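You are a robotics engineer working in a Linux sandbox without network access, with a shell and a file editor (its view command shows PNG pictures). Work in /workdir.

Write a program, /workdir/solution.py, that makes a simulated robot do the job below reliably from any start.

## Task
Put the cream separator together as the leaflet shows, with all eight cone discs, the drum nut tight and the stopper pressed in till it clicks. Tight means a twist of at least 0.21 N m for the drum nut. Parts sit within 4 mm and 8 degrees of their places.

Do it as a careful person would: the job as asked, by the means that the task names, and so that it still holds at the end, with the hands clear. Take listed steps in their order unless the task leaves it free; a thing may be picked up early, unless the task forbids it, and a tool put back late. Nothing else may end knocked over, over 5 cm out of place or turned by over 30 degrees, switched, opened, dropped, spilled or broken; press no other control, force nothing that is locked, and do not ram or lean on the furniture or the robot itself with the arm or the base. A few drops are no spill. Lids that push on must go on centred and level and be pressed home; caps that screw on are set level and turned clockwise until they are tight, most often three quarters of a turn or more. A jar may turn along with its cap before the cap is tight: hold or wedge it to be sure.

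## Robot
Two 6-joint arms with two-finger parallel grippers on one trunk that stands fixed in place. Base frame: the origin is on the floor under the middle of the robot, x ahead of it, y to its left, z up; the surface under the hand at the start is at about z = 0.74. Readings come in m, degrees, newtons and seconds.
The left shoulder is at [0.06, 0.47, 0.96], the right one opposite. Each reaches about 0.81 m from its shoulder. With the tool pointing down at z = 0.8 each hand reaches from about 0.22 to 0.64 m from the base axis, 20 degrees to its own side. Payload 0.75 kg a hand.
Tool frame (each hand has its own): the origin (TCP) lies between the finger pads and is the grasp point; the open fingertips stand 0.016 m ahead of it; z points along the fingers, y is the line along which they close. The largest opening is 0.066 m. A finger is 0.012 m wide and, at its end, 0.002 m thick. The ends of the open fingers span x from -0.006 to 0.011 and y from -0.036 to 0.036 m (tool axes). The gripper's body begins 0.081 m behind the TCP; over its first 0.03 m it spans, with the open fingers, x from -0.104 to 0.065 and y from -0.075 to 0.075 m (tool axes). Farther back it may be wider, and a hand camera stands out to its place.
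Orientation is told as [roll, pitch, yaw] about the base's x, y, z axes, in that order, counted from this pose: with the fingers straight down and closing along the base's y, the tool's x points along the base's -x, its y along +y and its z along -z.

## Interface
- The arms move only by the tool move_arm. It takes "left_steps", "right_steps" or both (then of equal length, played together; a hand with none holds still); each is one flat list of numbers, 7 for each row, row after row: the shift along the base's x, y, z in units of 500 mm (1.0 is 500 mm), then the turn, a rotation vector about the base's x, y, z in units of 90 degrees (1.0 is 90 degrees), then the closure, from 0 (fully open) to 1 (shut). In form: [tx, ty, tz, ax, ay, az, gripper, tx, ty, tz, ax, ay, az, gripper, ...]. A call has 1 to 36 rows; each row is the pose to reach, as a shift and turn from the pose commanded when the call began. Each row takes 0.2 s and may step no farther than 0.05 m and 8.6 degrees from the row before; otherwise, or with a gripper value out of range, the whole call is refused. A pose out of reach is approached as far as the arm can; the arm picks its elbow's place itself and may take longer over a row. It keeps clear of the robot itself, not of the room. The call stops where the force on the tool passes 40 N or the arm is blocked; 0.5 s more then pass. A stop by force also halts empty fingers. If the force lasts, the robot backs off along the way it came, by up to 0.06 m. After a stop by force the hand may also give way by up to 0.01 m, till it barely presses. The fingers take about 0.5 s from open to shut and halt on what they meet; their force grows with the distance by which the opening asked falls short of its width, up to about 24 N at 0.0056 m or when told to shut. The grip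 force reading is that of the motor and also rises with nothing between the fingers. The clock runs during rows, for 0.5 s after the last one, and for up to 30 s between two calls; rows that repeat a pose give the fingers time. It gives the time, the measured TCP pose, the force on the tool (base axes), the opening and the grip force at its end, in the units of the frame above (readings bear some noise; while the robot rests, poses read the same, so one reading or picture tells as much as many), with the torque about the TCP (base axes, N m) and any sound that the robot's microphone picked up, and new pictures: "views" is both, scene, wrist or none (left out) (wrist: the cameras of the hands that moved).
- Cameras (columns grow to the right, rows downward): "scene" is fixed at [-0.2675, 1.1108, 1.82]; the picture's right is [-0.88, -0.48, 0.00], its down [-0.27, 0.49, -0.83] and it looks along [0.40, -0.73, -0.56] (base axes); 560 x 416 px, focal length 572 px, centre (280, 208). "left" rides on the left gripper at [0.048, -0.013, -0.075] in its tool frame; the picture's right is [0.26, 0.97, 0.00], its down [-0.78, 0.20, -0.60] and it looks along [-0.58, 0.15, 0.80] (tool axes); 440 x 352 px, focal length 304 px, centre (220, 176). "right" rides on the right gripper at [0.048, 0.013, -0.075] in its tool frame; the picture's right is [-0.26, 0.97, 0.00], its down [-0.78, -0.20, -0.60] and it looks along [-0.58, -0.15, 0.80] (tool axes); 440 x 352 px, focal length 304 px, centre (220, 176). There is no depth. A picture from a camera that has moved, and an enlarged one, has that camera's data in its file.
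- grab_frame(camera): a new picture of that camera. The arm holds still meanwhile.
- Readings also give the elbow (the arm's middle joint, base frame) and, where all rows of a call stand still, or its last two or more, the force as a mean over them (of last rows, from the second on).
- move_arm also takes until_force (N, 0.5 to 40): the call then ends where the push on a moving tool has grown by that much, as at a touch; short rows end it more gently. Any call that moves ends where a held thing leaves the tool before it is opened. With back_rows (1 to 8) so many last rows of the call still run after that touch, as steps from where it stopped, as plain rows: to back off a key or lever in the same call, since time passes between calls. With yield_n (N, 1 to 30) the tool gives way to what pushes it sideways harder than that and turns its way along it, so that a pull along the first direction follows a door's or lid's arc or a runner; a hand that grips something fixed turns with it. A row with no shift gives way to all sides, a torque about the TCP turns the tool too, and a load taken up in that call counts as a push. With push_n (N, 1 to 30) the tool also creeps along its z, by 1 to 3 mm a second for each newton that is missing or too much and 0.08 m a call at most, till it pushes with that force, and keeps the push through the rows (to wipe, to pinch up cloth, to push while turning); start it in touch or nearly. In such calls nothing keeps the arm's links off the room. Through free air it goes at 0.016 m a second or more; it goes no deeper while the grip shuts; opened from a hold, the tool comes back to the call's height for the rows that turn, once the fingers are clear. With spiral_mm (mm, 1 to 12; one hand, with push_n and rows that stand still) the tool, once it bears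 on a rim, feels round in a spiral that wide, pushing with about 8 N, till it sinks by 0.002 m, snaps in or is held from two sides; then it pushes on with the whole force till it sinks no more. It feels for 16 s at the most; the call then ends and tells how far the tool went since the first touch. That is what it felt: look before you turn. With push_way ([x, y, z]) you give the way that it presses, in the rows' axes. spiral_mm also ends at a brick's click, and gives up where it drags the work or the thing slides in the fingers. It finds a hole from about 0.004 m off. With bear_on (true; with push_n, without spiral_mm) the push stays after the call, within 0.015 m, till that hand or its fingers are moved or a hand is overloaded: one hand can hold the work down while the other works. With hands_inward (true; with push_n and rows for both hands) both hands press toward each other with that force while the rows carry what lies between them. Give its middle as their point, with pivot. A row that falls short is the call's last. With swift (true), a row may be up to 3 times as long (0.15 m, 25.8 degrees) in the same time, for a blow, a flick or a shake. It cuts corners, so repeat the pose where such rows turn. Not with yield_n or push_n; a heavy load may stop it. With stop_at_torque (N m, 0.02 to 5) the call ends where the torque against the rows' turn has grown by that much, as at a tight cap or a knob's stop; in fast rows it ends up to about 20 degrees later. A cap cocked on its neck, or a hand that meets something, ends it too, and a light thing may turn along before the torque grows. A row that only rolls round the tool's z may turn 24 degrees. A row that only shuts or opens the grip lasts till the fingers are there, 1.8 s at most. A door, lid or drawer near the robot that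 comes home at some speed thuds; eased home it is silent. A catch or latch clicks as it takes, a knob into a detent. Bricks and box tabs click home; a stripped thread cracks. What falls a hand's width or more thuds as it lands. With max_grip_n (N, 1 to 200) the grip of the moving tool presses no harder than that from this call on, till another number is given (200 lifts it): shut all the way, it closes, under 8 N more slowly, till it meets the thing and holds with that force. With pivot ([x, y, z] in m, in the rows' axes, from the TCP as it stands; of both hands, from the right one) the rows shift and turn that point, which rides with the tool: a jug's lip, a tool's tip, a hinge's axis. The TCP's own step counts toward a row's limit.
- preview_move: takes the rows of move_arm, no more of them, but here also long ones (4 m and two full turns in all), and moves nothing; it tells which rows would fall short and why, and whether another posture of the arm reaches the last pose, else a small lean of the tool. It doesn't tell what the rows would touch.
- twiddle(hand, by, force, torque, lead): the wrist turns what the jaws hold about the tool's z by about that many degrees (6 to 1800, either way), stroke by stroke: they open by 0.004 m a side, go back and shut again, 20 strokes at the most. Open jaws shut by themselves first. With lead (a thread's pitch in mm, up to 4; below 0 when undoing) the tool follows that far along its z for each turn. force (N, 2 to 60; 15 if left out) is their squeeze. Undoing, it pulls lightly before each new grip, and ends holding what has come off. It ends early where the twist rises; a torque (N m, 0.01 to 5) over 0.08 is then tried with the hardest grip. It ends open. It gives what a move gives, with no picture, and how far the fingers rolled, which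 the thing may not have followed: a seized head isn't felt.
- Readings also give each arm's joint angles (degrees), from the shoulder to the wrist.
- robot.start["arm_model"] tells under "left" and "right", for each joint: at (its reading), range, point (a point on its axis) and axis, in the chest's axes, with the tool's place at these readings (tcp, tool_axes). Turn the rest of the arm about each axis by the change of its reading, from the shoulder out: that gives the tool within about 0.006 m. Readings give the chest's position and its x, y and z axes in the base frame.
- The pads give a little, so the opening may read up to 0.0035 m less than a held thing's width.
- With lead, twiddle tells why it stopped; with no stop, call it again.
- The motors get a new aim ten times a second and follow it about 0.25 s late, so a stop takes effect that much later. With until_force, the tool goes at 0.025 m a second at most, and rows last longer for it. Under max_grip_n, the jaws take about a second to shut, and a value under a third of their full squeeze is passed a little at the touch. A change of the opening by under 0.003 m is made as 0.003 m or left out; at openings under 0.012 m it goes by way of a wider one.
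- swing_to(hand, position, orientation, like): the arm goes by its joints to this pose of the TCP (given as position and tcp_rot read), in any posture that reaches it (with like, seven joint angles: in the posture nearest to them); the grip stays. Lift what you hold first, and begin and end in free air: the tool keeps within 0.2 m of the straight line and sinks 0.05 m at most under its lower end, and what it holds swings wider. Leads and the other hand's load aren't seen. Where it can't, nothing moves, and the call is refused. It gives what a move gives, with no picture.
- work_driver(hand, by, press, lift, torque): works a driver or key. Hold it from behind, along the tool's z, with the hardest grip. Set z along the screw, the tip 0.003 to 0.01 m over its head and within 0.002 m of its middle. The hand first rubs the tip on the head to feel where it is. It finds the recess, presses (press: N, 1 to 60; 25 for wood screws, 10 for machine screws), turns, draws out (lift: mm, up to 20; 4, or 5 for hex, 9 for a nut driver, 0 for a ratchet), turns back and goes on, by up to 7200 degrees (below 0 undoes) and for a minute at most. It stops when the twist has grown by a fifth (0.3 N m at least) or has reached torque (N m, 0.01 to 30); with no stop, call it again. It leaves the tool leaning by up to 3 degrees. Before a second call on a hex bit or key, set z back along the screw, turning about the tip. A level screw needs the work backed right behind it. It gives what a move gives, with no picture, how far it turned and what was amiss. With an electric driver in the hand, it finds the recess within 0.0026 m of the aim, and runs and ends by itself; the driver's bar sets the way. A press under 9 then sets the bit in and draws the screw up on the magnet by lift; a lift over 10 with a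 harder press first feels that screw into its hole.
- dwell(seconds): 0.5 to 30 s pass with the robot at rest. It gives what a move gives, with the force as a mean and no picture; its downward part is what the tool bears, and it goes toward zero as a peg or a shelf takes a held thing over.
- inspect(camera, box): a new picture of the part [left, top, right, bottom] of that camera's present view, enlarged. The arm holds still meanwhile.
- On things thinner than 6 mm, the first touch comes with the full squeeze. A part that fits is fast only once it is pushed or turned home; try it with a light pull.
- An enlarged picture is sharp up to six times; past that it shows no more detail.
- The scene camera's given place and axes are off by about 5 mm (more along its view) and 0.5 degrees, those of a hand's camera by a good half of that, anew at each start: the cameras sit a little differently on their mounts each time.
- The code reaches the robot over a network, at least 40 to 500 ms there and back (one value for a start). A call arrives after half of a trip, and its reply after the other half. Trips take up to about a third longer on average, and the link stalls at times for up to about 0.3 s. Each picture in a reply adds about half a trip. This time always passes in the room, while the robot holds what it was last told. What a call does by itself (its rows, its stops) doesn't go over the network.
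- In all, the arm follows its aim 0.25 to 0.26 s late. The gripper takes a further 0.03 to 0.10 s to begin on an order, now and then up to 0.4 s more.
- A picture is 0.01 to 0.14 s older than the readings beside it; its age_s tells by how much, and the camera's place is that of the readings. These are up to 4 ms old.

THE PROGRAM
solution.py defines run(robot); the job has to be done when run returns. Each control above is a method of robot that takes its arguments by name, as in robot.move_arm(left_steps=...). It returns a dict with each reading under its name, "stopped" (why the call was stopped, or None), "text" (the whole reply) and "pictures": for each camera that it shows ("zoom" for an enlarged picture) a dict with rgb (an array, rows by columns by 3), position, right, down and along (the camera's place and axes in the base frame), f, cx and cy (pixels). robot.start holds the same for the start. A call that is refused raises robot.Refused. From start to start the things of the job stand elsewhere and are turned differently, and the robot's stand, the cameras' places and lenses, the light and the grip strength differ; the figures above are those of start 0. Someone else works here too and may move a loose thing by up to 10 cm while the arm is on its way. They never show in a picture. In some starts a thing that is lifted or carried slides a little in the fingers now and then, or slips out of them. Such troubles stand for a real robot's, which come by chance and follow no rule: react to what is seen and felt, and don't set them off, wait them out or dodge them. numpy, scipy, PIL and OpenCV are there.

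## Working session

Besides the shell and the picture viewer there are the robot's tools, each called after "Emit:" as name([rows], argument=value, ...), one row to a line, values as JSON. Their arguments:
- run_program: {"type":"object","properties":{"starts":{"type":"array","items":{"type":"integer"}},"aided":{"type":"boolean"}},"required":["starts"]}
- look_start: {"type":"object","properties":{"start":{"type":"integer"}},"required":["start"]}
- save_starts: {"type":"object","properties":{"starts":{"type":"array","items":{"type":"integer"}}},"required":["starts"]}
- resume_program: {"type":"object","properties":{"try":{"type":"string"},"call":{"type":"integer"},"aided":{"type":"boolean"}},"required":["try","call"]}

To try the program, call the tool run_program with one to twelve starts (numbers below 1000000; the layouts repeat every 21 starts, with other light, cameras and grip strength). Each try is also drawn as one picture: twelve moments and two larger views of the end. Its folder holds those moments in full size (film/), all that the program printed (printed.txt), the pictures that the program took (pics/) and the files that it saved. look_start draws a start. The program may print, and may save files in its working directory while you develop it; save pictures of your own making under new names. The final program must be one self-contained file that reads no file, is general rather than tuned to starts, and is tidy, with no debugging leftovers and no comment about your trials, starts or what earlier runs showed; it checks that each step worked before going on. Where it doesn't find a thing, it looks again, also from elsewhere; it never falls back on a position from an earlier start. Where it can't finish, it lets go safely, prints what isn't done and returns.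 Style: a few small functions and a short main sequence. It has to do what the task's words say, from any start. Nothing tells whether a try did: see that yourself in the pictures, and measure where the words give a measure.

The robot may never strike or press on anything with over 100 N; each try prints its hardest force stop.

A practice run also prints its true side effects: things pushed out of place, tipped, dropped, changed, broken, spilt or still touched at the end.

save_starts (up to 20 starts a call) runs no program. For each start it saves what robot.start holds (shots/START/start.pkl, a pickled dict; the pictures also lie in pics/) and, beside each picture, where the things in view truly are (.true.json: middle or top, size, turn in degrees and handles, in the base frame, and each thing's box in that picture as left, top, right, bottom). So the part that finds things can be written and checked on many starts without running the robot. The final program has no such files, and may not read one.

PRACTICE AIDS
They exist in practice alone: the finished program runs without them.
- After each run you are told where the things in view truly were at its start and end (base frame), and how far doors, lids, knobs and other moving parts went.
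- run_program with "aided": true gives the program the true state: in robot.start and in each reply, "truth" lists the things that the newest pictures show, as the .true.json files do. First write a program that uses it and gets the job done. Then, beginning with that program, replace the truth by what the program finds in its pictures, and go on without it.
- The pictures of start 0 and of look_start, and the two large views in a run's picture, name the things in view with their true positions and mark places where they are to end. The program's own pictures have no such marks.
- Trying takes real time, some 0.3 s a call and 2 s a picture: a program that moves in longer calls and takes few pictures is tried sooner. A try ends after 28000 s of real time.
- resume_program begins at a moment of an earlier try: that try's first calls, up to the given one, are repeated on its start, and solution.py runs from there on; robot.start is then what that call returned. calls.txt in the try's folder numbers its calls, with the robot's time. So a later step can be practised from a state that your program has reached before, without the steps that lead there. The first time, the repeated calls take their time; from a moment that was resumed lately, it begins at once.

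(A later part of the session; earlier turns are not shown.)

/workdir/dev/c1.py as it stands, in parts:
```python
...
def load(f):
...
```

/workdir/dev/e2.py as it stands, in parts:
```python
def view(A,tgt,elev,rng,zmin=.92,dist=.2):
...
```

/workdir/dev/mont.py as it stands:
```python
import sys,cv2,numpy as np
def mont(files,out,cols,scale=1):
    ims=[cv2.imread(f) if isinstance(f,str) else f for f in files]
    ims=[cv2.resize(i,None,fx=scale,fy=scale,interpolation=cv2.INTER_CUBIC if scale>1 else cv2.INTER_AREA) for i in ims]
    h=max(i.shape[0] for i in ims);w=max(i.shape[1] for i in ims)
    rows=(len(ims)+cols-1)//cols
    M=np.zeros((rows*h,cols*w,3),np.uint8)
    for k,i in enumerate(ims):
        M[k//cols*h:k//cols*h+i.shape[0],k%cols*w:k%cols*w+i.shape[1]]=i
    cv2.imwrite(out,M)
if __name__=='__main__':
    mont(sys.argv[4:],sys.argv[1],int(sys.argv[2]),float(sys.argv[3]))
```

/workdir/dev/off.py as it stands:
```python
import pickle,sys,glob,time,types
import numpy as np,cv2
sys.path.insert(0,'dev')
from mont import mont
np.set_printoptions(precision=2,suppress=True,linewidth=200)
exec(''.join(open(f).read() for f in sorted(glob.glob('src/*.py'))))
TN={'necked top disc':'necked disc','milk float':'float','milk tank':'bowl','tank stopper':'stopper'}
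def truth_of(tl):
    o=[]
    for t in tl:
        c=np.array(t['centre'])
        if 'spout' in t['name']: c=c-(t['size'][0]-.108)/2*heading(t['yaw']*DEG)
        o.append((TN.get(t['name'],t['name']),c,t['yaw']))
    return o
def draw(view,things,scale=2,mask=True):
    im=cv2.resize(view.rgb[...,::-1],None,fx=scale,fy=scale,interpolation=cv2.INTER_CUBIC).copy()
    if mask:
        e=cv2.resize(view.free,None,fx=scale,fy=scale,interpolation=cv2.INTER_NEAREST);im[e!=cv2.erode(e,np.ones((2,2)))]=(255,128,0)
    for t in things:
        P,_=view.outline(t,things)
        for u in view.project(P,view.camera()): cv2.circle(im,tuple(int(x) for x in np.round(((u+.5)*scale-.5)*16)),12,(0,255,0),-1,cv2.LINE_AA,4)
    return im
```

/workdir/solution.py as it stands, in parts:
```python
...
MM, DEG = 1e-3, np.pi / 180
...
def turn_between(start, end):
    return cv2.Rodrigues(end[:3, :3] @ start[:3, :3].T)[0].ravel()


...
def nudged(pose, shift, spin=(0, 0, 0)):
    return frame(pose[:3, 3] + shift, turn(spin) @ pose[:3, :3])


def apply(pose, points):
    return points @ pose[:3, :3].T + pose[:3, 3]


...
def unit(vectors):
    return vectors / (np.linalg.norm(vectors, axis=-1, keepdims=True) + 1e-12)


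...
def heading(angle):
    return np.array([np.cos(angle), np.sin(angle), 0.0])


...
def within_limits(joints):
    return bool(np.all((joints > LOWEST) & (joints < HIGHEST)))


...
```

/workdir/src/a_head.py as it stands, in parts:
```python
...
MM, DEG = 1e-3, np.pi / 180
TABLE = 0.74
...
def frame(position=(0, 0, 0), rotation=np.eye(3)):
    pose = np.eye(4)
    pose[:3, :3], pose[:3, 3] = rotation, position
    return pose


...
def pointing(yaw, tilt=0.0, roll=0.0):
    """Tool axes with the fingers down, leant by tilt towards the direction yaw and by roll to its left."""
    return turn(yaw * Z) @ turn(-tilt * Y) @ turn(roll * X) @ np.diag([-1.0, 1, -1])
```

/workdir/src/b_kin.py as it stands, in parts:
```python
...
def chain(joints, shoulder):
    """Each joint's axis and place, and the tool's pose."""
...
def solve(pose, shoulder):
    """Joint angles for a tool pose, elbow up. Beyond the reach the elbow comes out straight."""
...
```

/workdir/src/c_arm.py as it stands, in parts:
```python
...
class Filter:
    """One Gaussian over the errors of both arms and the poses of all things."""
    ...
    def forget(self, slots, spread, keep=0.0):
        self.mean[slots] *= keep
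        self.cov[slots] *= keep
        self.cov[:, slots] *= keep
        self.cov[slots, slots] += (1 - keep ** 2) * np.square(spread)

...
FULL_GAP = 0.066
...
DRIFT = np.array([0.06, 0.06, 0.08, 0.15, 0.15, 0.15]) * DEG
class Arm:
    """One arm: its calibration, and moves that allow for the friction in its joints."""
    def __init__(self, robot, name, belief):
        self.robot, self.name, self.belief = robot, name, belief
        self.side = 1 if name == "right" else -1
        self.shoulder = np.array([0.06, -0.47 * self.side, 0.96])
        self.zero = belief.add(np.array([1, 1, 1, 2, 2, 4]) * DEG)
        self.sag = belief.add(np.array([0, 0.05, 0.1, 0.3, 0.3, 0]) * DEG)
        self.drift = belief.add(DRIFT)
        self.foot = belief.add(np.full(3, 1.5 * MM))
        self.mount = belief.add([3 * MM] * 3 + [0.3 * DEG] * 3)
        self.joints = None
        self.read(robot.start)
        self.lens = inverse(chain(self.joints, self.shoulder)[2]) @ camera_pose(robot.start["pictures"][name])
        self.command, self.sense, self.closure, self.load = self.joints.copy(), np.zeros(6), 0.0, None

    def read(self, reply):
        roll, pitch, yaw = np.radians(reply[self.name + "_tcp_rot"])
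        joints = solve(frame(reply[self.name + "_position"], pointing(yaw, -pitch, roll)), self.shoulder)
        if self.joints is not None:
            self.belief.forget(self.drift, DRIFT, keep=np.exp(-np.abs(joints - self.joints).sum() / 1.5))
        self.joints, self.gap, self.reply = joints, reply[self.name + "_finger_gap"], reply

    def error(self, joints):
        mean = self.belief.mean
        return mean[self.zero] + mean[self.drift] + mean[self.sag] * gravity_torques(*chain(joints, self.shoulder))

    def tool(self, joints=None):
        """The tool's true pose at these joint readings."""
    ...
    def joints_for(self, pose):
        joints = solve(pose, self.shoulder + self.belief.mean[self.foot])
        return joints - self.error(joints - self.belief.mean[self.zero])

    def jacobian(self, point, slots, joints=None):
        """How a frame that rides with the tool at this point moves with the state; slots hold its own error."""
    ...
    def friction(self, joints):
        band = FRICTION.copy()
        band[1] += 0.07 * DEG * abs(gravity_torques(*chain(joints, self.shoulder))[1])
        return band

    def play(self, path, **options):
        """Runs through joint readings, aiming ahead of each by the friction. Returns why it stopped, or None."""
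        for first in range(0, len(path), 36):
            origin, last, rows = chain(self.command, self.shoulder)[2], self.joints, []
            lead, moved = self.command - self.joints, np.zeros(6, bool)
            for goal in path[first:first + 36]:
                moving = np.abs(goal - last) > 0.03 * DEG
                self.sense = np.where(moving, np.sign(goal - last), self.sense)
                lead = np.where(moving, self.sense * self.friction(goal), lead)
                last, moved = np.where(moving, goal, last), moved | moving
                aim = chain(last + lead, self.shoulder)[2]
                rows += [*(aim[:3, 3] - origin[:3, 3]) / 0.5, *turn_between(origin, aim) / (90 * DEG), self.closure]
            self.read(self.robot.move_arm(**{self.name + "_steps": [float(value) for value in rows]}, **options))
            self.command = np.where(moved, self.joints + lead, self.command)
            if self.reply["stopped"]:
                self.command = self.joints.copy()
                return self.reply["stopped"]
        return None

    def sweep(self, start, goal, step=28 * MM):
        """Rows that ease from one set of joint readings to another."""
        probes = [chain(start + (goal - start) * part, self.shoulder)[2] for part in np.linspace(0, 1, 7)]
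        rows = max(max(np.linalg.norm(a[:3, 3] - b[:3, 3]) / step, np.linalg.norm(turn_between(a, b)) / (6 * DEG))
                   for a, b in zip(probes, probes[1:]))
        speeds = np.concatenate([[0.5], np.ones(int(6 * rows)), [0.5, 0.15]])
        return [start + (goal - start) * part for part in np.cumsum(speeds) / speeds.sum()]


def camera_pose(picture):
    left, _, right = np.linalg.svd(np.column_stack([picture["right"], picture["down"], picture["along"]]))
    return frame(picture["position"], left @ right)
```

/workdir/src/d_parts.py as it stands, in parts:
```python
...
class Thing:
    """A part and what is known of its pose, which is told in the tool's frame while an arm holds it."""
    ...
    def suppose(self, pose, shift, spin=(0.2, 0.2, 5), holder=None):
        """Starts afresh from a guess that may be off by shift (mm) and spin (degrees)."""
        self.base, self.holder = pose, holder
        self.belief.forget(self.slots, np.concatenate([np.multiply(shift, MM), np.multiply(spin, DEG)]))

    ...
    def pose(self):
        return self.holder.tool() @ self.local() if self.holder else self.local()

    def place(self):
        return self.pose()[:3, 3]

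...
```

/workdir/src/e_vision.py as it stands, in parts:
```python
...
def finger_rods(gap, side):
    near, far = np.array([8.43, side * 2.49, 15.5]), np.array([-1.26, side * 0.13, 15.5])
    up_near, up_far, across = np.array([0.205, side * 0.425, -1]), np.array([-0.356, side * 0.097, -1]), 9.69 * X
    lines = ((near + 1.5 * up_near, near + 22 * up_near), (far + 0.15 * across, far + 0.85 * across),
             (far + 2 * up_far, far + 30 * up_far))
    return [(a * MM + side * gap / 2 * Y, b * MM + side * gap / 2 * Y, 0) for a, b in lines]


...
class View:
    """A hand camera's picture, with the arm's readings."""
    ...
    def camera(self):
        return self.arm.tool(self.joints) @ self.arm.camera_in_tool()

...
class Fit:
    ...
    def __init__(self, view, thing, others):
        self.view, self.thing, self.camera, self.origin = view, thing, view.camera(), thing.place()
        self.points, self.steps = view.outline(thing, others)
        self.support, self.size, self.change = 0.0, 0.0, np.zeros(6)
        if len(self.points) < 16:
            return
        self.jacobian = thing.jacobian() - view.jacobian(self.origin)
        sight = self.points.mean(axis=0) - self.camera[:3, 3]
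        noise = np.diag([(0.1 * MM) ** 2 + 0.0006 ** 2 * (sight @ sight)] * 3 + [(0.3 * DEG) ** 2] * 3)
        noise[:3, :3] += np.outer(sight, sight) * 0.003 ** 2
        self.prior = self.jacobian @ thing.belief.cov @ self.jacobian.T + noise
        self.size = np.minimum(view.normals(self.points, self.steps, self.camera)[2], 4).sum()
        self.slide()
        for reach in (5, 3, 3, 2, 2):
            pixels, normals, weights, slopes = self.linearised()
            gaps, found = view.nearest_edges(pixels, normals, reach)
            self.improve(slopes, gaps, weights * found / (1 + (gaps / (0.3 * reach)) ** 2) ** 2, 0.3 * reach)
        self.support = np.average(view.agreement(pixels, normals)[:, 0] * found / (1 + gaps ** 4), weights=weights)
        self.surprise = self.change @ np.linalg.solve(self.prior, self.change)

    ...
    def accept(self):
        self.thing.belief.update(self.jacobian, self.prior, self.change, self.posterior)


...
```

View /workdir/dev/m.png

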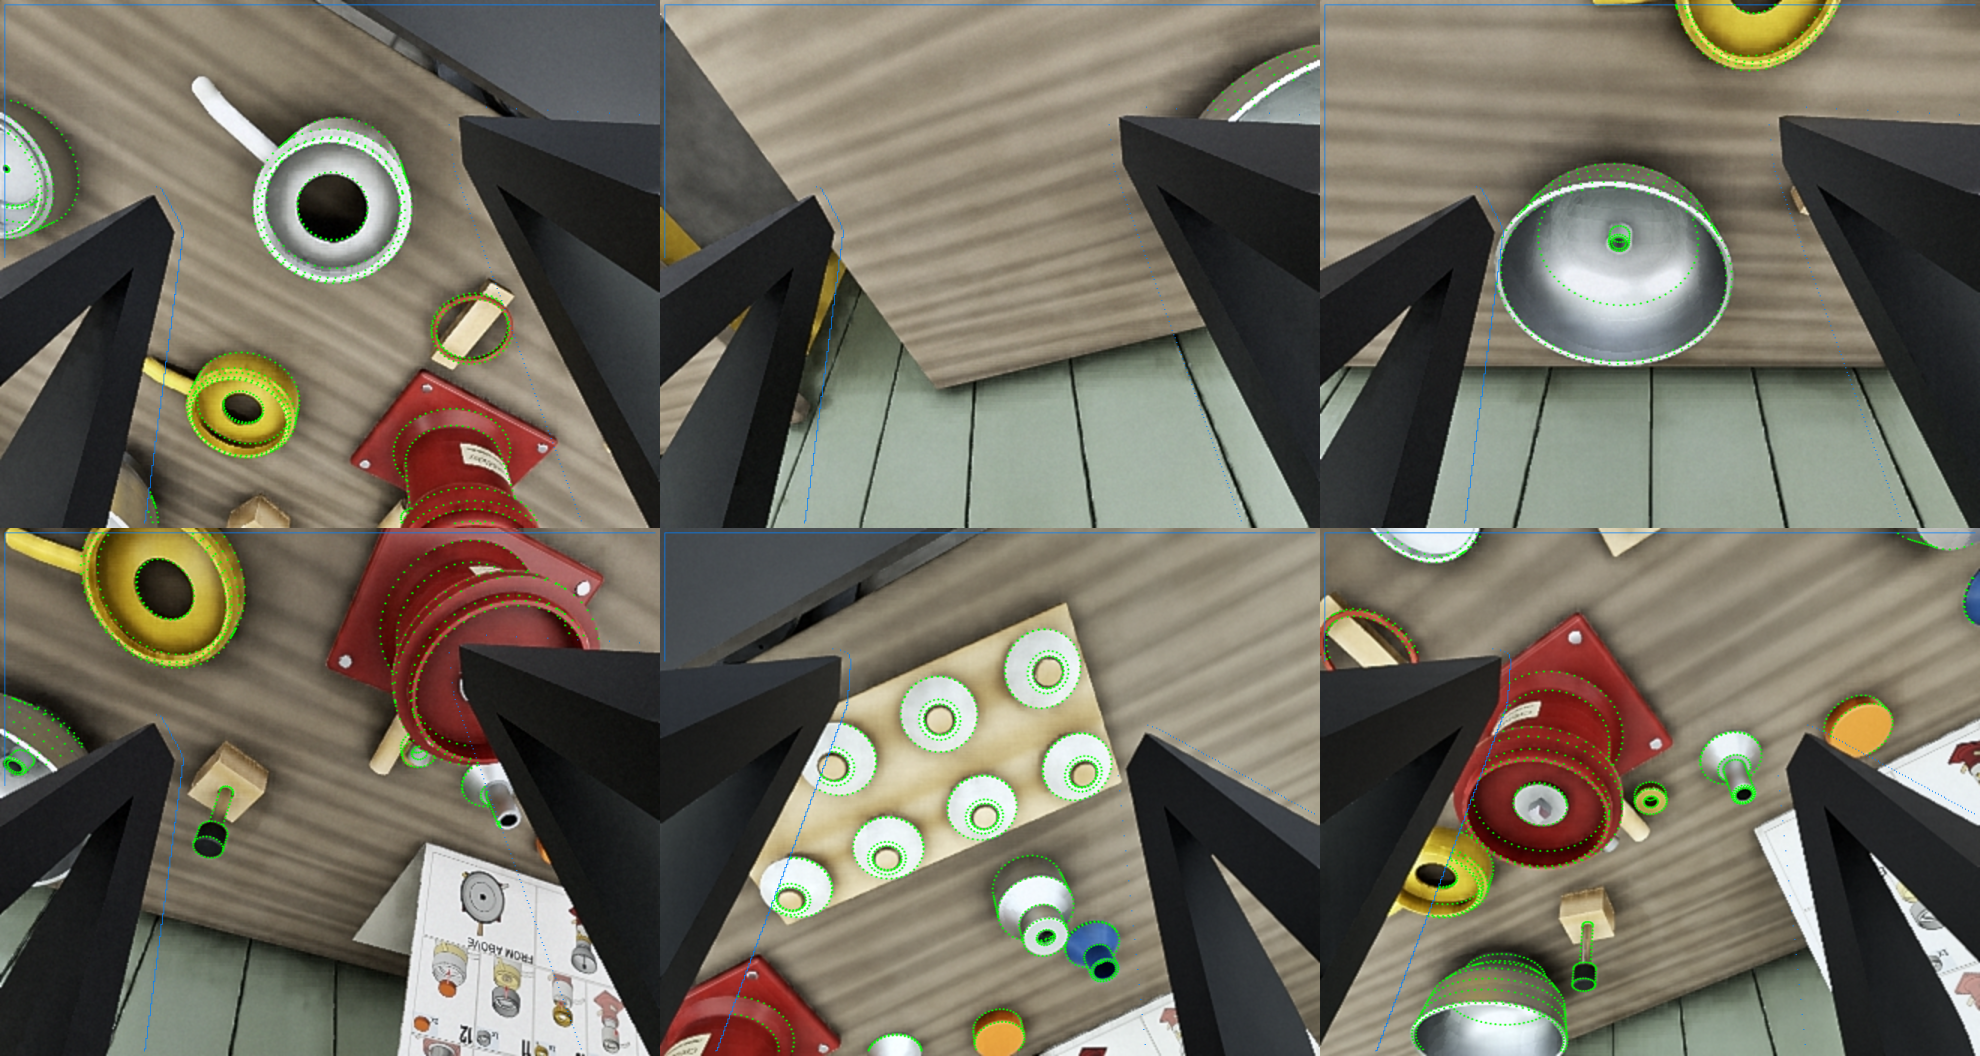

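```bash
cd /workdir; for s in 0 2 13; do python3 dev/c1.py $s | grep -v "^      \|^right\|^left" | awk '/\|/{print} /^housing \[|^bowl \[|^stopper \[|^drum nut \[|^\[/{print}' | cut -c1-150; done
```

```text
housing 1.6 0.8 0.65 c1.0 s0.87 n6 | 0.52 c0.9 s0.55 n5 | 0.51 c0.7 s0.49 n5
bowl 0.9 0.3 0.51 c1.0 s0.78 n8 | 0.16 c1.0 s0.29 n8 | 0.11 c0.8 s0.27 n6
skim milk spout 1.5 0.3 0.48 c1.0 s0.88 n5 | 0.30 c0.9 s0.65 n4 | 0.23 c0.8 s0.62 n6
cream spout 1.4 0.3 0.63 c1.0 s0.88 n7 | 0.24 c0.9 s0.38 n7 | 0.42 c0.0 s0.52 n5
float chamber 1.5 0.3 0.53 c1.0 s0.70 n5 | 0.25 c1.0 s0.41 n5 | 0.19 c1.0 s0.37 n5
drum base 1.6 0.3 0.59 c1.0 s0.73 n5 | 0.23 c0.6 s0.40 n5 | 0.16 c0.9 s0.42 n6
drum hood 1.1 0.2 0.68 c1.0 s0.88 n4 | 0.30 c1.0 s0.48 n4 | 0.21 c1.0 s0.51 n4
cone disc 0.9 0.4 0.71 c1.0 s0.81 n4 | 0.63 c1.0 s0.85 n3 | 0.62 c1.0 s0.89 n4 | 0.62 c1.0 s0.85 n5 | 0.62 c1.0 s0.87 n6 | 0.61 c1.0 s0.78 n4 | 0.58 c
disc carrier 1.1 0.2 0.56 c0.9 s0.77 n8 | 0.45 c0.4 s0.60 n3 | 0.43 c0.4 s0.66 n3
necked disc 1.3 0.2 0.71 c0.9 s0.81 n3 | 0.23 c0.0 s0.58 n5 | 0.19 c0.0 s0.61 n4
sealing ring 0.9 0.2 0.70 c0.8 s0.77 n5 | 0.31 c0.0 s0.67 n9 | 0.25 c0.0 s0.53 n3
float 0.5 0.2 0.86 c1.0 s0.94 n9 | 0.53 c1.0 s0.54 n9 | 0.16 c0.5 s0.75 n4
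stopper 0.4 0.2 0.62 c1.0 s0.84 n3 | 0.21 c0.8 s0.79 n6 | 0.21 c0.2 s0.81 n4
drum nut 0.7 0.2 0.74 c1.0 s0.94 n5 | 0.28 c1.0 s0.71 n4 | 0.25 c1.0 s0.69 n2
housing [0.4736, -0.2507, 0.7397] 
bowl [0.6461, -0.6234, 0.7406] 
stopper [0.5557, -0.4209, 0.7459] 
drum nut [0.5915, -0.1526, 0.7397] 
[ 0.12  0.51 -0.09 -0.35 -0.17  0.42] [ 0.   -0.01 -0.02 -0.09 -0.32  0.  ] [-0.09 -0.45  1.17] [-0.12  1.9   3.88 -0.06  0.02 -0.11]
[-0.01  0.28 -0.03  0.13 -0.21 -0.22] [ 0.   -0.01 -0.   -0.01 -0.08  0.  ] [ 0.07  0.34 -0.25] [ 2.35  0.26 -1.59 -0.01  0.01  0.04]
housing 1.6 0.9 0.44 c1.0 s0.75 n8 | 0.48 c0.7 s0.59 n9 | 0.21 c0.0 s0.50 n5
bowl 0.9 0.4 0.40 c0.9 s0.61 n6 | 0.34 c0.9 s0.30 n6 | 0.16 c0.8 s0.28 n6
skim milk spout 1.5 0.3 0.51 c1.0 s0.91 n4 | 0.31 c1.0 s0.70 n5 | 0.30 c0.6 s0.68 n5
cream spout 1.5 0.3 0.64 c1.0 s0.87 n6 | 0.38 c1.0 s0.75 n7 | 0.43 c0.0 s0.63 n5
float chamber 1.5 0.3 0.55 c1.0 s0.77 n5 | 0.20 c1.0 s0.39 n8 | 0.27 c0.6 s0.37 n5
drum base 1.5 0.3 0.54 c1.0 s0.80 n7 | 0.22 c1.0 s0.39 n5 | 0.24 c0.5 s0.46 n5
drum hood 1.1 0.2 0.66 c1.0 s0.89 n5 | 0.21 c1.0 s0.54 n4 | 0.19 c1.0 s0.47 n3
cone disc 0.9 0.4 0.72 c1.0 s0.87 n3 | 0.70 c1.0 s0.90 n3 | 0.65 c1.0 s0.89 n3 | 0.65 c1.0 s0.89 n3 | 0.64 c1.0 s0.82 n2 | 0.63 c1.0 s0.81 n3 | 0.63 c
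disc carrier 1.1 0.2 0.58 c1.0 s0.72 n5 | 0.41 c0.3 s0.68 n4 | 0.14 c1.0 s0.58 n4
necked disc 1.3 0.2 0.72 c1.0 s0.81 n4 | 0.22 c0.0 s0.48 n2 | 0.18 c0.0 s0.50 n6
sealing ring 0.8 0.2 0.69 c1.0 s0.79 n5 | 0.30 c0.0 s0.71 n6 | 0.24 c0.0 s0.55 n3
float 0.4 0.2 0.78 c1.0 s0.95 n6 | 0.21 c0.5 s0.97 n3 | 0.36 c0.0 s0.56 n3
stopper 0.4 0.2 0.27 c0.2 s0.80 n3 | 0.20 c0.5 s0.86 n5 | 0.15 c0.1 s0.79 n3
drum nut 0.7 0.2 0.77 c1.0 s0.92 n4 | 0.34 c0.9 s0.77 n2 | 0.26 c0.7 s0.63 n4
housing [0.4714, -0.0454, 0.7393] 
bowl [0.6564, -0.4653, 0.7403] 
stopper [0.5609, -0.0773, 0.746] 
drum nut [0.632, -0.1445, 0.7397] 
[ 0.59  0.54  0.04  0.18 -0.99  0.47] [ 0.   -0.03 -0.05  0.05 -0.33  0.  ] [-0.58 -2.48  1.49] [ 0.02 -0.21 -0.4  -0.   -0.03  0.01]
[ 2.11 -0.74  0.55 -3.89  2.94 -1.46] [ 0.   -0.03  0.06  0.04  0.24  0.  ] [ 1.03  2.08 -2.45] [-2.37  1.51 -2.57 -0.07 -0.37 -0.01]
housing 1.5 0.7 0.51 c1.0 s0.85 n6 | 0.47 c0.8 s0.62 n4 | 0.20 c0.0 s0.50 n5
bowl 0.8 0.3 0.53 c1.0 s0.52 n5 | 0.22 c0.9 s0.31 n6 | 0.22 c0.9 s0.25 n4
skim milk spout 1.4 0.3 0.51 c1.0 s0.89 n6 | 0.30 c1.0 s0.43 n4 | 0.27 c1.0 s0.58 n4
cream spout 1.4 0.3 0.63 c1.0 s0.86 n4 | 0.38 c0.0 s0.60 n4 | 0.37 c0.0 s0.38 n4
float chamber 1.4 0.3 0.50 c1.0 s0.74 n4 | 0.18 c1.0 s0.39 n5 | 0.22 c0.7 s0.42 n6
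drum base 1.6 0.3 0.56 c1.0 s0.78 n4 | 0.54 c0.6 s0.47 n4 | 0.18 c0.9 s0.38 n6
drum hood 1.1 0.3 0.69 c1.0 s0.79 n6 | 0.18 c1.0 s0.50 n7 | 0.18 c1.0 s0.49 n9
cone disc 0.9 0.5 0.67 c1.0 s0.93 n6 | 0.66 c1.0 s0.91 n5 | 0.64 c1.0 s0.88 n8 | 0.63 c1.0 s0.83 n4 | 0.61 c1.0 s0.86 n6 | 0.61 c1.0 s0.84 n4 | 0.60 c
disc carrier 1.1 0.3 0.50 c1.0 s0.77 n6 | 0.51 c0.2 s0.68 n6 | 0.14 c0.8 s0.51 n3
necked disc 1.3 0.2 0.73 c1.0 s0.82 n6 | 0.21 c0.0 s0.55 n5 | 0.20 c0.0 s0.56 n7
sealing ring 0.9 0.2 0.71 c0.8 s0.75 n5 | 0.27 c0.0 s0.51 n3 | 0.25 c0.0 s0.58 n6
float 0.5 0.2 0.77 c1.0 s0.94 n5 | 0.42 c0.0 s0.66 n3 | 0.26 c0.0 s0.48 n5
stopper 0.4 0.2 0.21 c0.4 s0.88 n5 | 0.19 c0.0 s0.82 n2 | 0.16 c0.0 s0.81 n2
drum nut 0.7 0.2 0.68 c0.5 s0.93 n5 | 0.25 c1.0 s0.74 n2 | 0.22 c0.0 s0.56 n3
housing [0.4706, -0.3503, 0.7393] 
bowl [0.6953, -0.7158, 0.7404] 
stopper [0.5161, -0.1833, 0.7459] 
drum nut [0.5533, -0.1839, 0.7396] 
[ 0.67  0.51 -0.3  -2.17  1.07  2.46] [ 0.   -0.01  0.01  0.07  0.21  0.  ] [-0.57  0.82  0.74] [-0.76 -2.27  3.09 -0.16 -0.06 -0.03]
[-0.35  0.15  0.11  1.35  1.14  1.32] [ 0.    0.01 -0.01 -0.14 -0.3   0.  ] [ 0.54 -0.89  0.7 ] [ 2.59 -0.28 -1.77 -0.06 -0.03 -0.28]
```

```bash
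cd /workdir; cat > dev/c2.py <<'E'
exec(open('dev/off.py').read())
d=pickle.load(open('runs/006_start1/log.pkl','rb'));ims=[]
for l in d['log']:
    if l['tag']!='hand': continue
    p=l['rep']['pictures']['zoom'];r,pt,y=np.radians(l['rep']['right_tcp_rot'])
    sh=np.array([.06,-.47,.96]);q=solve(frame(l['rep']['right_position'],pointing(y,-pt,r)),sh)+np.array([.44,.13,.53,-1.66,-.68,5.66])*DEG
    T=chain(q,sh)[2];im=cv2.resize((255*(p['rgb'][...,::-1]/255.)**.55).astype(np.uint8),None,fx=1.5,fy=1.5)
    ims.append(im)
mont(ims,'dev/m.png',3,1)
E
python3 dev/c2.py
```

```text
(no output)
```

View /workdir/dev/m.png

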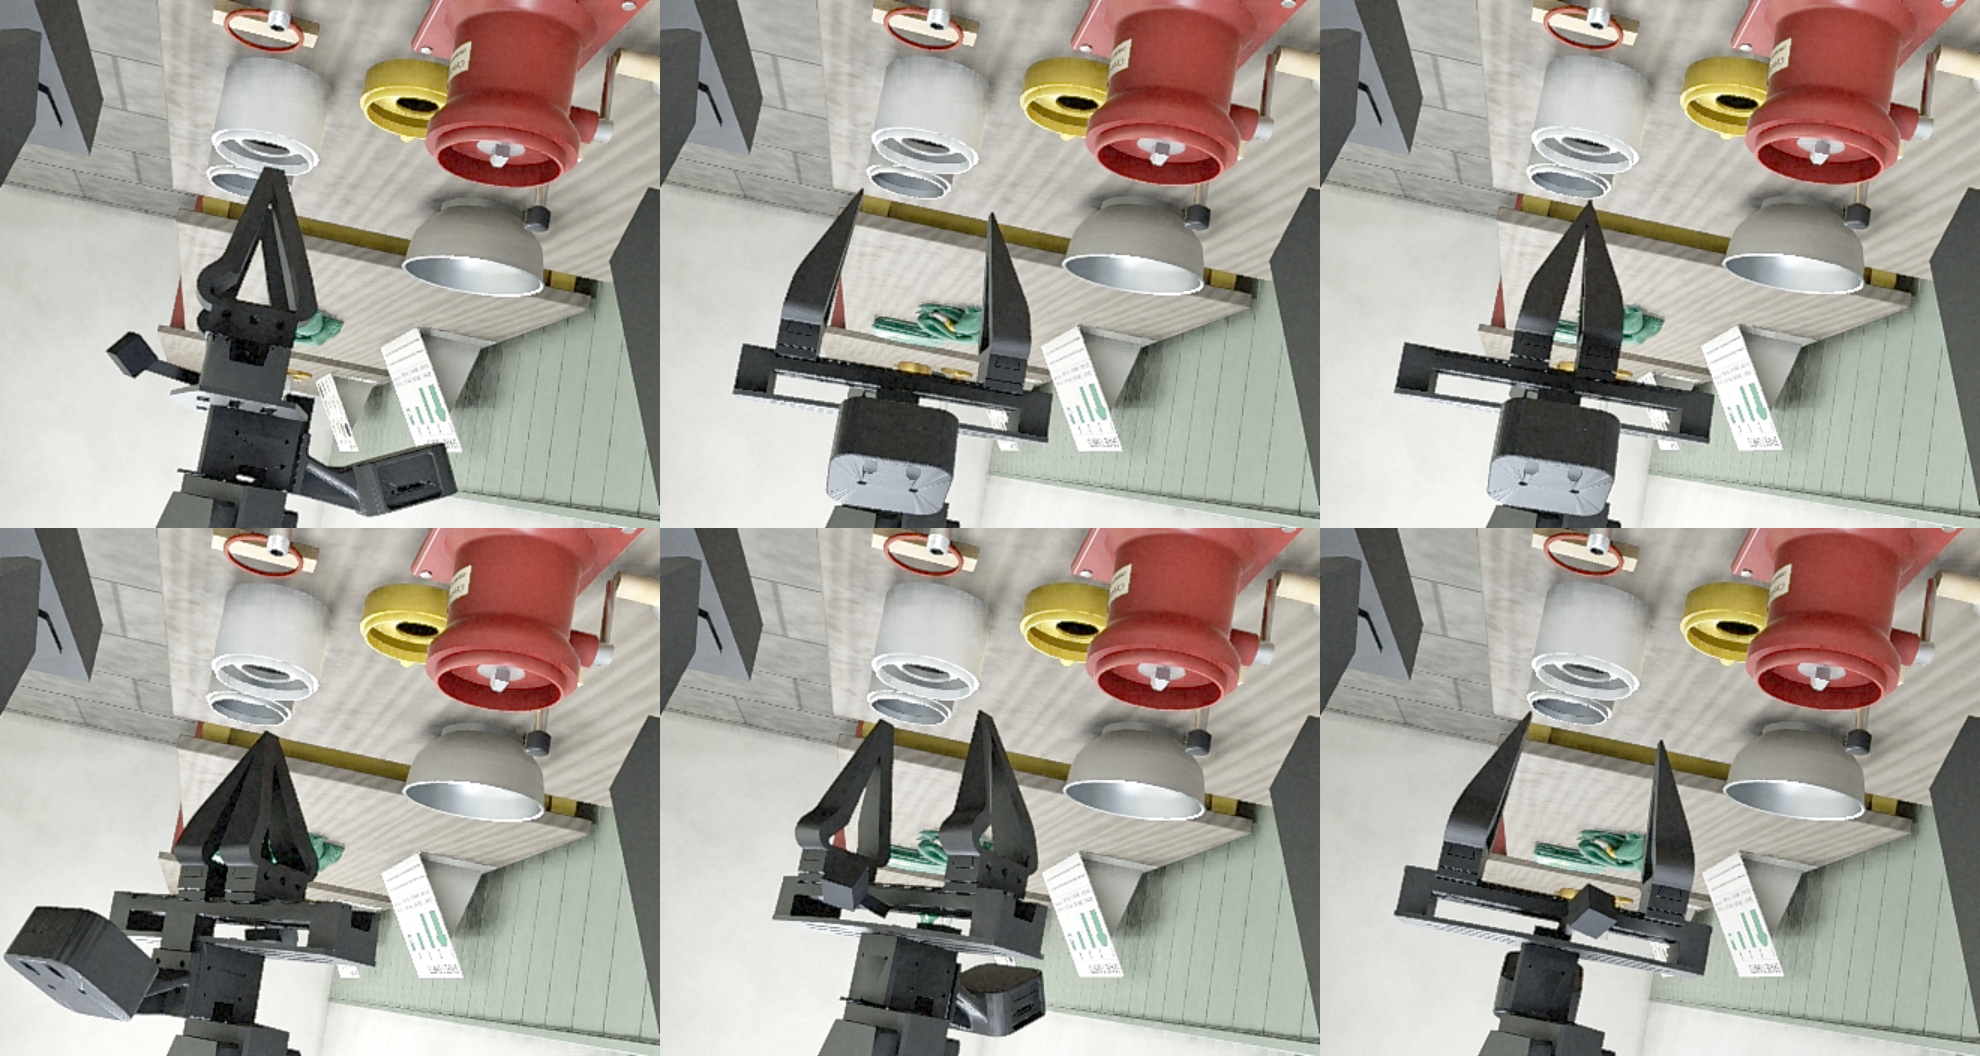

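```bash
cd /workdir; ls src; python3 - <<'E'
s=open('src/c_arm.py').read()
s=s.replace('''        self.joints = None
        self.read(robot.start)
''','''        self.visited = np.zeros(6)
        self.read(robot.start)
''')
old=s[s.index("    def read(self"):s.index("    def error(")]
new='''    def read(self, reply):
        roll, pitch, yaw = np.radians(reply[self.name + "_tcp_rot"])
        self.joints = solve(frame(reply[self.name + "_position"], pointing(yaw, -pitch, roll)), self.shoulder)
        self.gap, self.reply = reply[self.name + "_finger_gap"], reply
        self.visit(self.joints)

    def visit(self, joints):
        """The part of the joints' error that depends on posture fades with the way from where it was seen."""
        self.belief.forget(self.drift, DRIFT, keep=np.exp(-np.abs(joints - self.visited).sum() / 1.5))
        self.visited = joints

'''
s=s.replace(old,new)
s=s.replace('''        self.command, self.sense, self.closure, self.load = self.joints.copy(), np.zeros(6), 0.0, None
''','''        self.lead, self.closure, self.load = np.zeros(6), 0.0, None
''')
old=s[s.index("    def play(self"):s.index("    def sweep(")]
new='''    def play(self, path, **options):
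        """Runs through joint readings, aiming ahead of each by the friction. Returns why it stopped, or None."""
        for first in range(0, len(path), 36):
            start, lead, rows = self.joints, self.lead, []
            origin, furthest, band = chain(start + lead, self.shoulder)[2], start, self.friction(path[-1])
            travel = np.zeros(6)
            for goal in path[first:first + 36]:
                step = goal - furthest
                moving = (step * lead > 0) | (np.abs(step) > 0.3 * band)
                lead = np.where(moving, np.sign(step) * np.maximum(np.sign(step) * lead, 0.8 * band), lead)
                travel = np.where(moving, np.where(step * travel > 0, travel, 0) + step, travel)
                furthest = np.where(moving, goal, furthest)
                aim = chain(goal + lead, self.shoulder)[2]
                rows += [*(aim[:3, 3] - origin[:3, 3]) / 0.5, *turn_between(origin, aim) / (90 * DEG), self.closure]
            self.read(self.robot.move_arm(**{self.name + "_steps": [float(value) for value in rows]}, **options))
            self.lead = np.where(np.abs(travel) > 3 * band, np.sign(travel) * band,
                                 np.clip(goal + lead - self.joints, -1.5 * band, 1.5 * band))
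            if self.reply["stopped"]:
                self.lead = np.zeros(6)
                return self.reply["stopped"]
        return None

    def straight(self, pose, step=15 * MM, **options):
        """Moves the tool along a straight line."""
        start = self.tool()
        shift, spin = pose[:3, 3] - start[:3, 3], turn_between(start, pose)
        parts = easing(max(np.linalg.norm(shift) / step, np.linalg.norm(spin) / (5 * DEG)))
        return self.play([self.joints_for(nudged(start, part * shift, part * spin)) for part in parts], **options)

    def settle(self, pose, point=(0, 0, 0), across=0.4 * MM, upward=1.0 * MM, tries=6):
        """Brings a point of the tool's frame to where the pose has it, moving only the joints that pay."""
        scale = 1 / np.array([across, across, upward, 0.7 * DEG, 0.7 * DEG, 1.5 * DEG])
        for _ in range(tries):
            tool, band = self.tool(), self.friction(self.joints)
            here = apply(tool, np.array(point))
            error = scale * np.concatenate([apply(pose, np.array(point)) - here, turn_between(tool, pose)])
            slopes = scale[:, None] * self.jacobian(here, self.mount)[:, self.zero]
            best, least = None, max(error @ error, 1.0)
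            for chosen in itertools.product((0, 1), repeat=6):
                step = np.linalg.lstsq(slopes * chosen, error, rcond=None)[0] * chosen
                slack = np.clip(band - np.sign(step) * self.lead, 0, None)
                scatter = np.linalg.norm(slopes, axis=0) * (0.04 * DEG + 0.15 * slack) * chosen
                cost = np.sum((error - slopes @ step) ** 2) + scatter @ scatter
                if cost < least:
                    best, least = step, cost
            if best is None:
                return
            self.play([self.joints + best])

    def grip(self, gap, **options):
        self.closure = float(np.clip(1 - gap / FULL_GAP, 0, 1))
        self.play([self.joints] * 2, **options)

'''
s=s.replace(old,new)
old=s[s.index("    def sweep("):s.index("def camera_pose")]
new='''    def sweep(self, start, goal, step=28 * MM):
        """Rows that ease from one set of joint readings to another."""
        probes = [chain(start + (goal - start) * part, self.shoulder)[2] for part in np.linspace(0, 1, 7)]
        rows = max(max(np.linalg.norm(a[:3, 3] - b[:3, 3]) / step, np.linalg.norm(turn_between(a, b)) / (6 * DEG))
                   for a, b in zip(probes, probes[1:]))
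        return [start + (goal - start) * part for part in easing(6 * rows)]


def easing(rows):
    """Parts of a way, no longer than one in so many, with a gentle start and end."""
    speeds = np.concatenate([[0.5], np.ones(int(rows)), [0.5, 0.15]])
    return np.cumsum(speeds) / speeds.sum()


'''
s=s.replace(old,new)
open('src/c_arm.py','w').write(s)
s=open('src/e_vision.py').read()
s=s.replace('''        self.view, self.thing, self.camera, self.origin =''','''        view.arm.visit(view.joints)
        self.view, self.thing, self.camera, self.origin =''')
open('src/e_vision.py','w').write(s)
E
cat > dev/e6.py <<'E'
import pickle
def run(robot):
    belief=Filter();arms={n:Arm(robot,n,belief) for n in('right','left')}
    LOG=[]
    def post(a,w,r,z,t,yaw=0): return solve(frame(a.shoulder*[1,1,0]+r*heading(w*DEG)+z*Z,pointing((w+yaw)*DEG,t*DEG)),a.shoulder)
    def go(a,q,pic=True,tag='survey'):
        st=a.play(a.sweep(a.joints,q))
        if st: print(st)
        err=(a.joints-q)/DEG
        if pic:
            a.play([a.joints],views='wrist')
            LOG.append(dict(arm=a.name,goal=q,move=a.reply,rep=a.reply,tag=tag,err=err))
    def orbit(a,target,dist,tag,n,low=.93,zoom=None):
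        c=[]
        for yaw in range(-180,180,15):
            for tilt in range(-40,61,10):
                R=pointing(yaw*DEG,tilt*DEG);cam=R@a.lens[:3,:3];d=unit(cam[:,2]-.12*cam[:,1])
                T=frame(target-d*dist-R@a.lens[:3,3],R);q=solve(T,a.shoulder)
                if within_limits(q) and q[2]>42*DEG and T[2,3]>low and T[0,3]<.62 and (T[0,3]>.25) and abs(q[5])<160*DEG: c.append((d,q,R))
        if not c: print('none',tag);return
        ch=[max(c,key=lambda x:x[0][2])]
        while len(ch)<n: ch.append(max(c,key=lambda x:min(np.linalg.norm(x[0]-y[0])+.15*np.linalg.norm(x[2]-y[2]) for y in ch)))
        for d,q,R in sorted(ch,key=lambda x:x[1][5]):
            up=lambda j: solve(nudged(chain(j,a.shoulder)[2],Z*max(0,1.0-chain(j,a.shoulder)[2][2,3])),a.shoulder)
            go(a,q,tag=tag)
            if zoom:
                w=int(220/zoom);h=int(176/zoom);r=robot.inspect(camera=a.name,box=[220-w,140-h,220+w,140+h]);LOG[-1]['zoom']=r['pictures']['zoom']
    R,L=arms['right'],arms['left']
    try:
        go(L,post(L,10,.25,1.05,0),False)
        for w in(70,44,18,-8,-34): go(R,post(R,w,.24,1.03,-15))
        for w in(-28,-6,16,38,60): go(R,post(R,w,.5,1.03,0))
        for w in(45,20,-5): go(R,post(R,w,.6,1.04,30,0)+[0,0,0,0,0,155*DEG])
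        orbit(R,np.array([.4736,-.2507,.81]),.3,'housing',7,zoom=1.5)
        orbit(R,np.array([.645,-.622,.79]),.33,'bowl',5,zoom=1.5)
        orbit(R,np.array([.554,-.42,.79]),.3,'stopper',3,zoom=2.5)
        orbit(R,np.array([.352,-.483,.78]),.3,'skim',4,zoom=1.5)
        orbit(R,np.array([.707,-.306,.76]),.33,'cream',3,zoom=2)
        orbit(R,np.array([.329,-.301,.75]),.28,'ring',3,zoom=2.5)
        go(R,post(R,-30,.25,1.05,0),False)
        for w in(-15,-42,-70): go(L,post(L,w,.24,1.03,-15))
        for w in(-70,-50,-30): go(L,post(L,w,.5,1.03,0))
        orbit(L,np.array([.4736,-.2507,.81]),.42,'housing',3,zoom=2.2)
        orbit(L,np.array([.78,.05,.85]),.5,'leaflet',3)
        for r in (.55,.57,.59,.6,.61): pass
    finally:
        pickle.dump(dict(start=robot.start,log=LOG),open('log.pkl','wb'))
    print(np.std([l['err'] for l in LOG],0).round(2))
    for z in (.8,.95,1.05):
        T=chain(R.joints+R.lead,R.shoulder)[2];G=frame([.06+.62,-.47,z],pointing(0,0))
        print(z,robot.preview_move(right_steps=[float(x) for x in [*(G[:3,3]-T[:3,3])/.5,*turn_between(T,G)/90/DEG,0]])['text'])
E
cat src/*.py dev/e6.py > solution.py; python3 -c "import solution"
```

```text
a_head.py
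b_kin.py
c_arm.py
d_parts.py
e_vision.py
```

Emit:
run_program(starts=[0])

```text
start 0: the program ran to its end; ended at 287 s after 138 calls; force stops 0; side effects: none; picture: runs/009_start0/film.png
truly, at the start (base frame, m): drum base middle [0.257, -0.197, 0.787], turned -101.0 degrees; sealing ring middle [0.329, -0.301, 0.754], turned -83.0 degrees; disc carrier middle [0.436, -0.054, 0.769], turned -20.0 degrees; cone disc middle [0.239, 0.172, 0.771], turned -88.0 degrees; cone disc middle [0.243, 0.086, 0.771], turned -88.0 degrees; cone disc middle [0.246, 0.0, 0.771], turned -88.0 degrees; cone disc middle [0.25, -0.086, 0.771], turned -88.0 degrees; cone disc middle [0.325, 0.175, 0.771], turned -88.0 degrees; cone disc middle [0.329, 0.089, 0.771], turned -88.0 degrees; cone disc middle [0.332, 0.003, 0.771], turned -88.0 degrees; cone disc middle [0.336, -0.083, 0.771], turned -88.0 degrees; necked top disc middle [0.615, -0.008, 0.759], turned -7.0 degrees; drum hood middle [0.486, 0.125, 0.777], turned -179.0 degrees; skim milk spout middle [0.352, -0.483, 0.779], turned 139.0 degrees; cream spout middle [0.707, -0.306, 0.756], turned 31.0 degrees; float chamber middle [0.38, -0.819, 0.76], turned -28.0 degrees
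truly, at the end (base frame, m): drum base middle [0.257, -0.197, 0.787], turned -101.0 degrees; sealing ring middle [0.329, -0.301, 0.754], turned -83.0 degrees; disc carrier middle [0.436, -0.054, 0.769], turned -20.0 degrees; cone disc middle [0.239, 0.172, 0.771], turned -88.0 degrees; cone disc middle [0.243, 0.086, 0.771], turned -88.0 degrees; cone disc middle [0.246, 0.0, 0.771], turned -88.0 degrees; cone disc middle [0.25, -0.086, 0.771], turned -88.0 degrees; cone disc middle [0.325, 0.175, 0.771], turned -88.0 degrees; cone disc middle [0.329, 0.089, 0.771], turned -88.0 degrees; cone disc middle [0.332, 0.003, 0.771], turned -88.0 degrees; cone disc middle [0.336, -0.083, 0.771], turned -88.0 degrees; necked top disc middle [0.615, -0.008, 0.759], turned -7.0 degrees; drum hood middle [0.486, 0.125, 0.777], turned -179.0 degrees; skim milk spout middle [0.352, -0.483, 0.779], turned 139.0 degrees; cream spout middle [0.707, -0.306, 0.756], turned 31.0 degrees; float chamber middle [0.38, -0.819, 0.76], turned -28.0 degrees
[0.49 0.83 1.33 0.97 1.29 1.11]
0.8 right hand would fall short: row 1 (row 1: joint 2 at its end (1 is at the shoulder); short by 0.017 m and 1.0 degrees; no clear posture reaches the last pose from here; it does with the tool turned by [21.0, -21.0, 1.0] degrees about the base axes)
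0.95 right hand would fall short: row 1 (row 1: the arm is stretched; short by 0.054 m and 3.0 degrees; no clear posture reaches the last pose from here; it does with the tool turned by [0.0, -30.0, 0.0] degrees about the base axes)
1.05 right hand would fall short: row 1 (row 1: the arm is stretched; short by 0.095 m and 6.0 degrees; no clear posture reaches the last pose from here)
```

```bash
cd /workdir; cat > dev/c3.py <<'E'
exec(open('dev/off.py').read())
def load(f,skip=()):
    d=pickle.load(open(f,'rb'));rb=types.SimpleNamespace(start=d['start']);b=Filter();arms={n:Arm(rb,n,b) for n in('right','left')}
    for a in arms.values():
        pics=[l['rep']['pictures'][a.name] for l in d['log'] if l['arm']==a.name]
        v=View(a,dict(pics[0],rgb=np.median([p['rgb'] for p in pics],0).astype(np.uint8)));v.free[3:-3,3:-3]=1
        for rep in range(2):
          for side in(1,-1):
            t=Thing('finger',np.eye(4),b);t.holder=a;t.rods=finger_rods(a.gap,side);f=Fit(v,t,[]);f.accept()
    views=[]
    for l in d['log']:
        a=arms[l['arm']];a.read(l['move']);v=View(a,l['rep']['pictures'][a.name]);v.tag=l['tag'];v.zoom=View(a,l['zoom']) if 'zoom' in l else None;views.append(v)
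    return d,b,arms,views
d,b,arms,views=load('runs/009_start0/log.pkl')
T=truth_of(json.load(open('shots/0/pics/000_scene.true.json'))['things']) if (json:=__import__('json')) else 0
things=[]
for n,c,y in T+[('housing',[.4736,-.2507],0),('bowl',[.645,-.622],0),('stopper',[.554,-.42],0),('drum nut',[.5915,-.1526],0)]:
    t=Thing(n,np.eye(4),b);k=y!=0;t.suppose(frame([c[0],c[1],TABLE+t.kind.rest]),(.4,.4,.3) if k else (3,3,3));things.append(t)
for ps in range(2):
  S=[]
  for v in views:
    for t in things:
        if ps==0 and t.name in('housing','bowl','stopper'): continue
        f=Fit(v,t,things)
        if f.support>.4 and f.surprise<40 and f.size>150: f.accept();S.append(f.surprise)
  print(len(S),np.percentile(S,[50,75,90]))
for a in arms.values(): print(b.mean[a.zero]/DEG,b.mean[a.sag]/DEG,b.mean[a.foot]/MM,b.mean[a.mount]*[1e3,1e3,1e3,57,57,57])
for t in things[-4:]: print(t.name,t.place()*1e3)
cams=[]
for v in views:
    for r in range(2):
      for t in things:
        if t.name in('housing','bowl','stopper'): continue
        f=Fit(v,t,things)
        if f.support>.4 and f.surprise<40 and f.size>150: f.accept()
    cams.append(dict(tag=v.tag,T=v.camera(),pics=[(w.rgb,w.focal,w.centre,w.free) for w in (v,v.zoom) if w]))
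pickle.dump((cams,{t.name:t.place() for t in things}),open('dev/cams0.pkl','wb'))
mont([draw(v.zoom,things,mask=False) for v in views if v.tag=='housing'][:10],'dev/m.png',4,.56)
print([l['err'].round(1).tolist() for l in d['log']][:24])
E
python3 dev/c3.py
```

```text
155 [0.82 1.67 2.66]
207 [0.63 1.24 2.29]
[ 0.13  0.39 -0.15 -0.44 -0.03  0.43] [ 0.   -0.02 -0.02  0.01 -0.03  0.  ] [-1.01  0.32  0.55] [-0.17  1.87  4.02 -0.09 -0.01 -0.1 ]
[-0.08  0.18 -0.11  0.32 -0.11 -0.29] [ 0.   -0.02  0.01 -0.12  0.05  0.  ] [-0.86  0.09 -0.49] [ 2.17  0.4  -1.45  0.08  0.07  0.05]
housing [ 472.92 -250.09  740.57]
bowl [ 644.69 -622.42  742.44]
stopper [ 554.65 -420.6   746.78]
drum nut [ 591.17 -151.83  739.62]
[[-0.9, -0.2, -0.7, 0.8, 0.9, -0.5], [0.7, -0.4, 0.2, -0.0, 0.1, 0.3], [-0.3, -0.3, 0.5, 0.0, -0.4, -0.2], [0.0, 0.2, -0.1, -0.0, 0.0, 0.3], [0.5, -0.3, -0.2, 0.0, 0.3, 0.2], [-0.4, 0.2, 1.3, 0.1, -0.3, -0.0], [-0.2, 0.4, -0.6, 0.1, 0.0, -0.2], [-0.0, 0.6, -1.0, -0.0, 0.3, 0.3], [-0.1, 0.2, -0.3, 0.0, 0.1, -0.2], [0.0, 0.2, -0.3, -0.1, 0.4, 0.2], [0.7, 2.1, -5.3, -1.6, 6.3, 0.9], [0.2, 1.6, -0.7, -0.0, -0.3, -0.3], [0.1, -0.3, 0.2, 0.1, -0.1, 0.3], [0.0, 1.8, -0.1, -0.0, 0.2, 0.3], [0.1, 0.6, 0.3, -0.1, -0.3, -0.1], [0.2, 2.1, -2.8, -0.9, 2.0, -1.0], [0.7, -1.5, 0.1, -1.0, 1.0, 1.4], [0.0, 0.6, 0.1, -1.3, 0.3, 0.3], [0.6, 0.9, -0.6, -0.6, 0.5, 0.0], [0.6, 1.1, -2.0, -1.6, 1.7, 2.0], [-0.3, 0.3, -1.2, 1.6, 0.5, -1.1], [0.4, -0.2, -0.2, -1.5, 0.5, 2.3], [0.3, 1.0, -2.0, -1.4, 1.6, -0.4], [0.7, 0.7, -1.0, -1.5, 2.0, 0.4]]
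```

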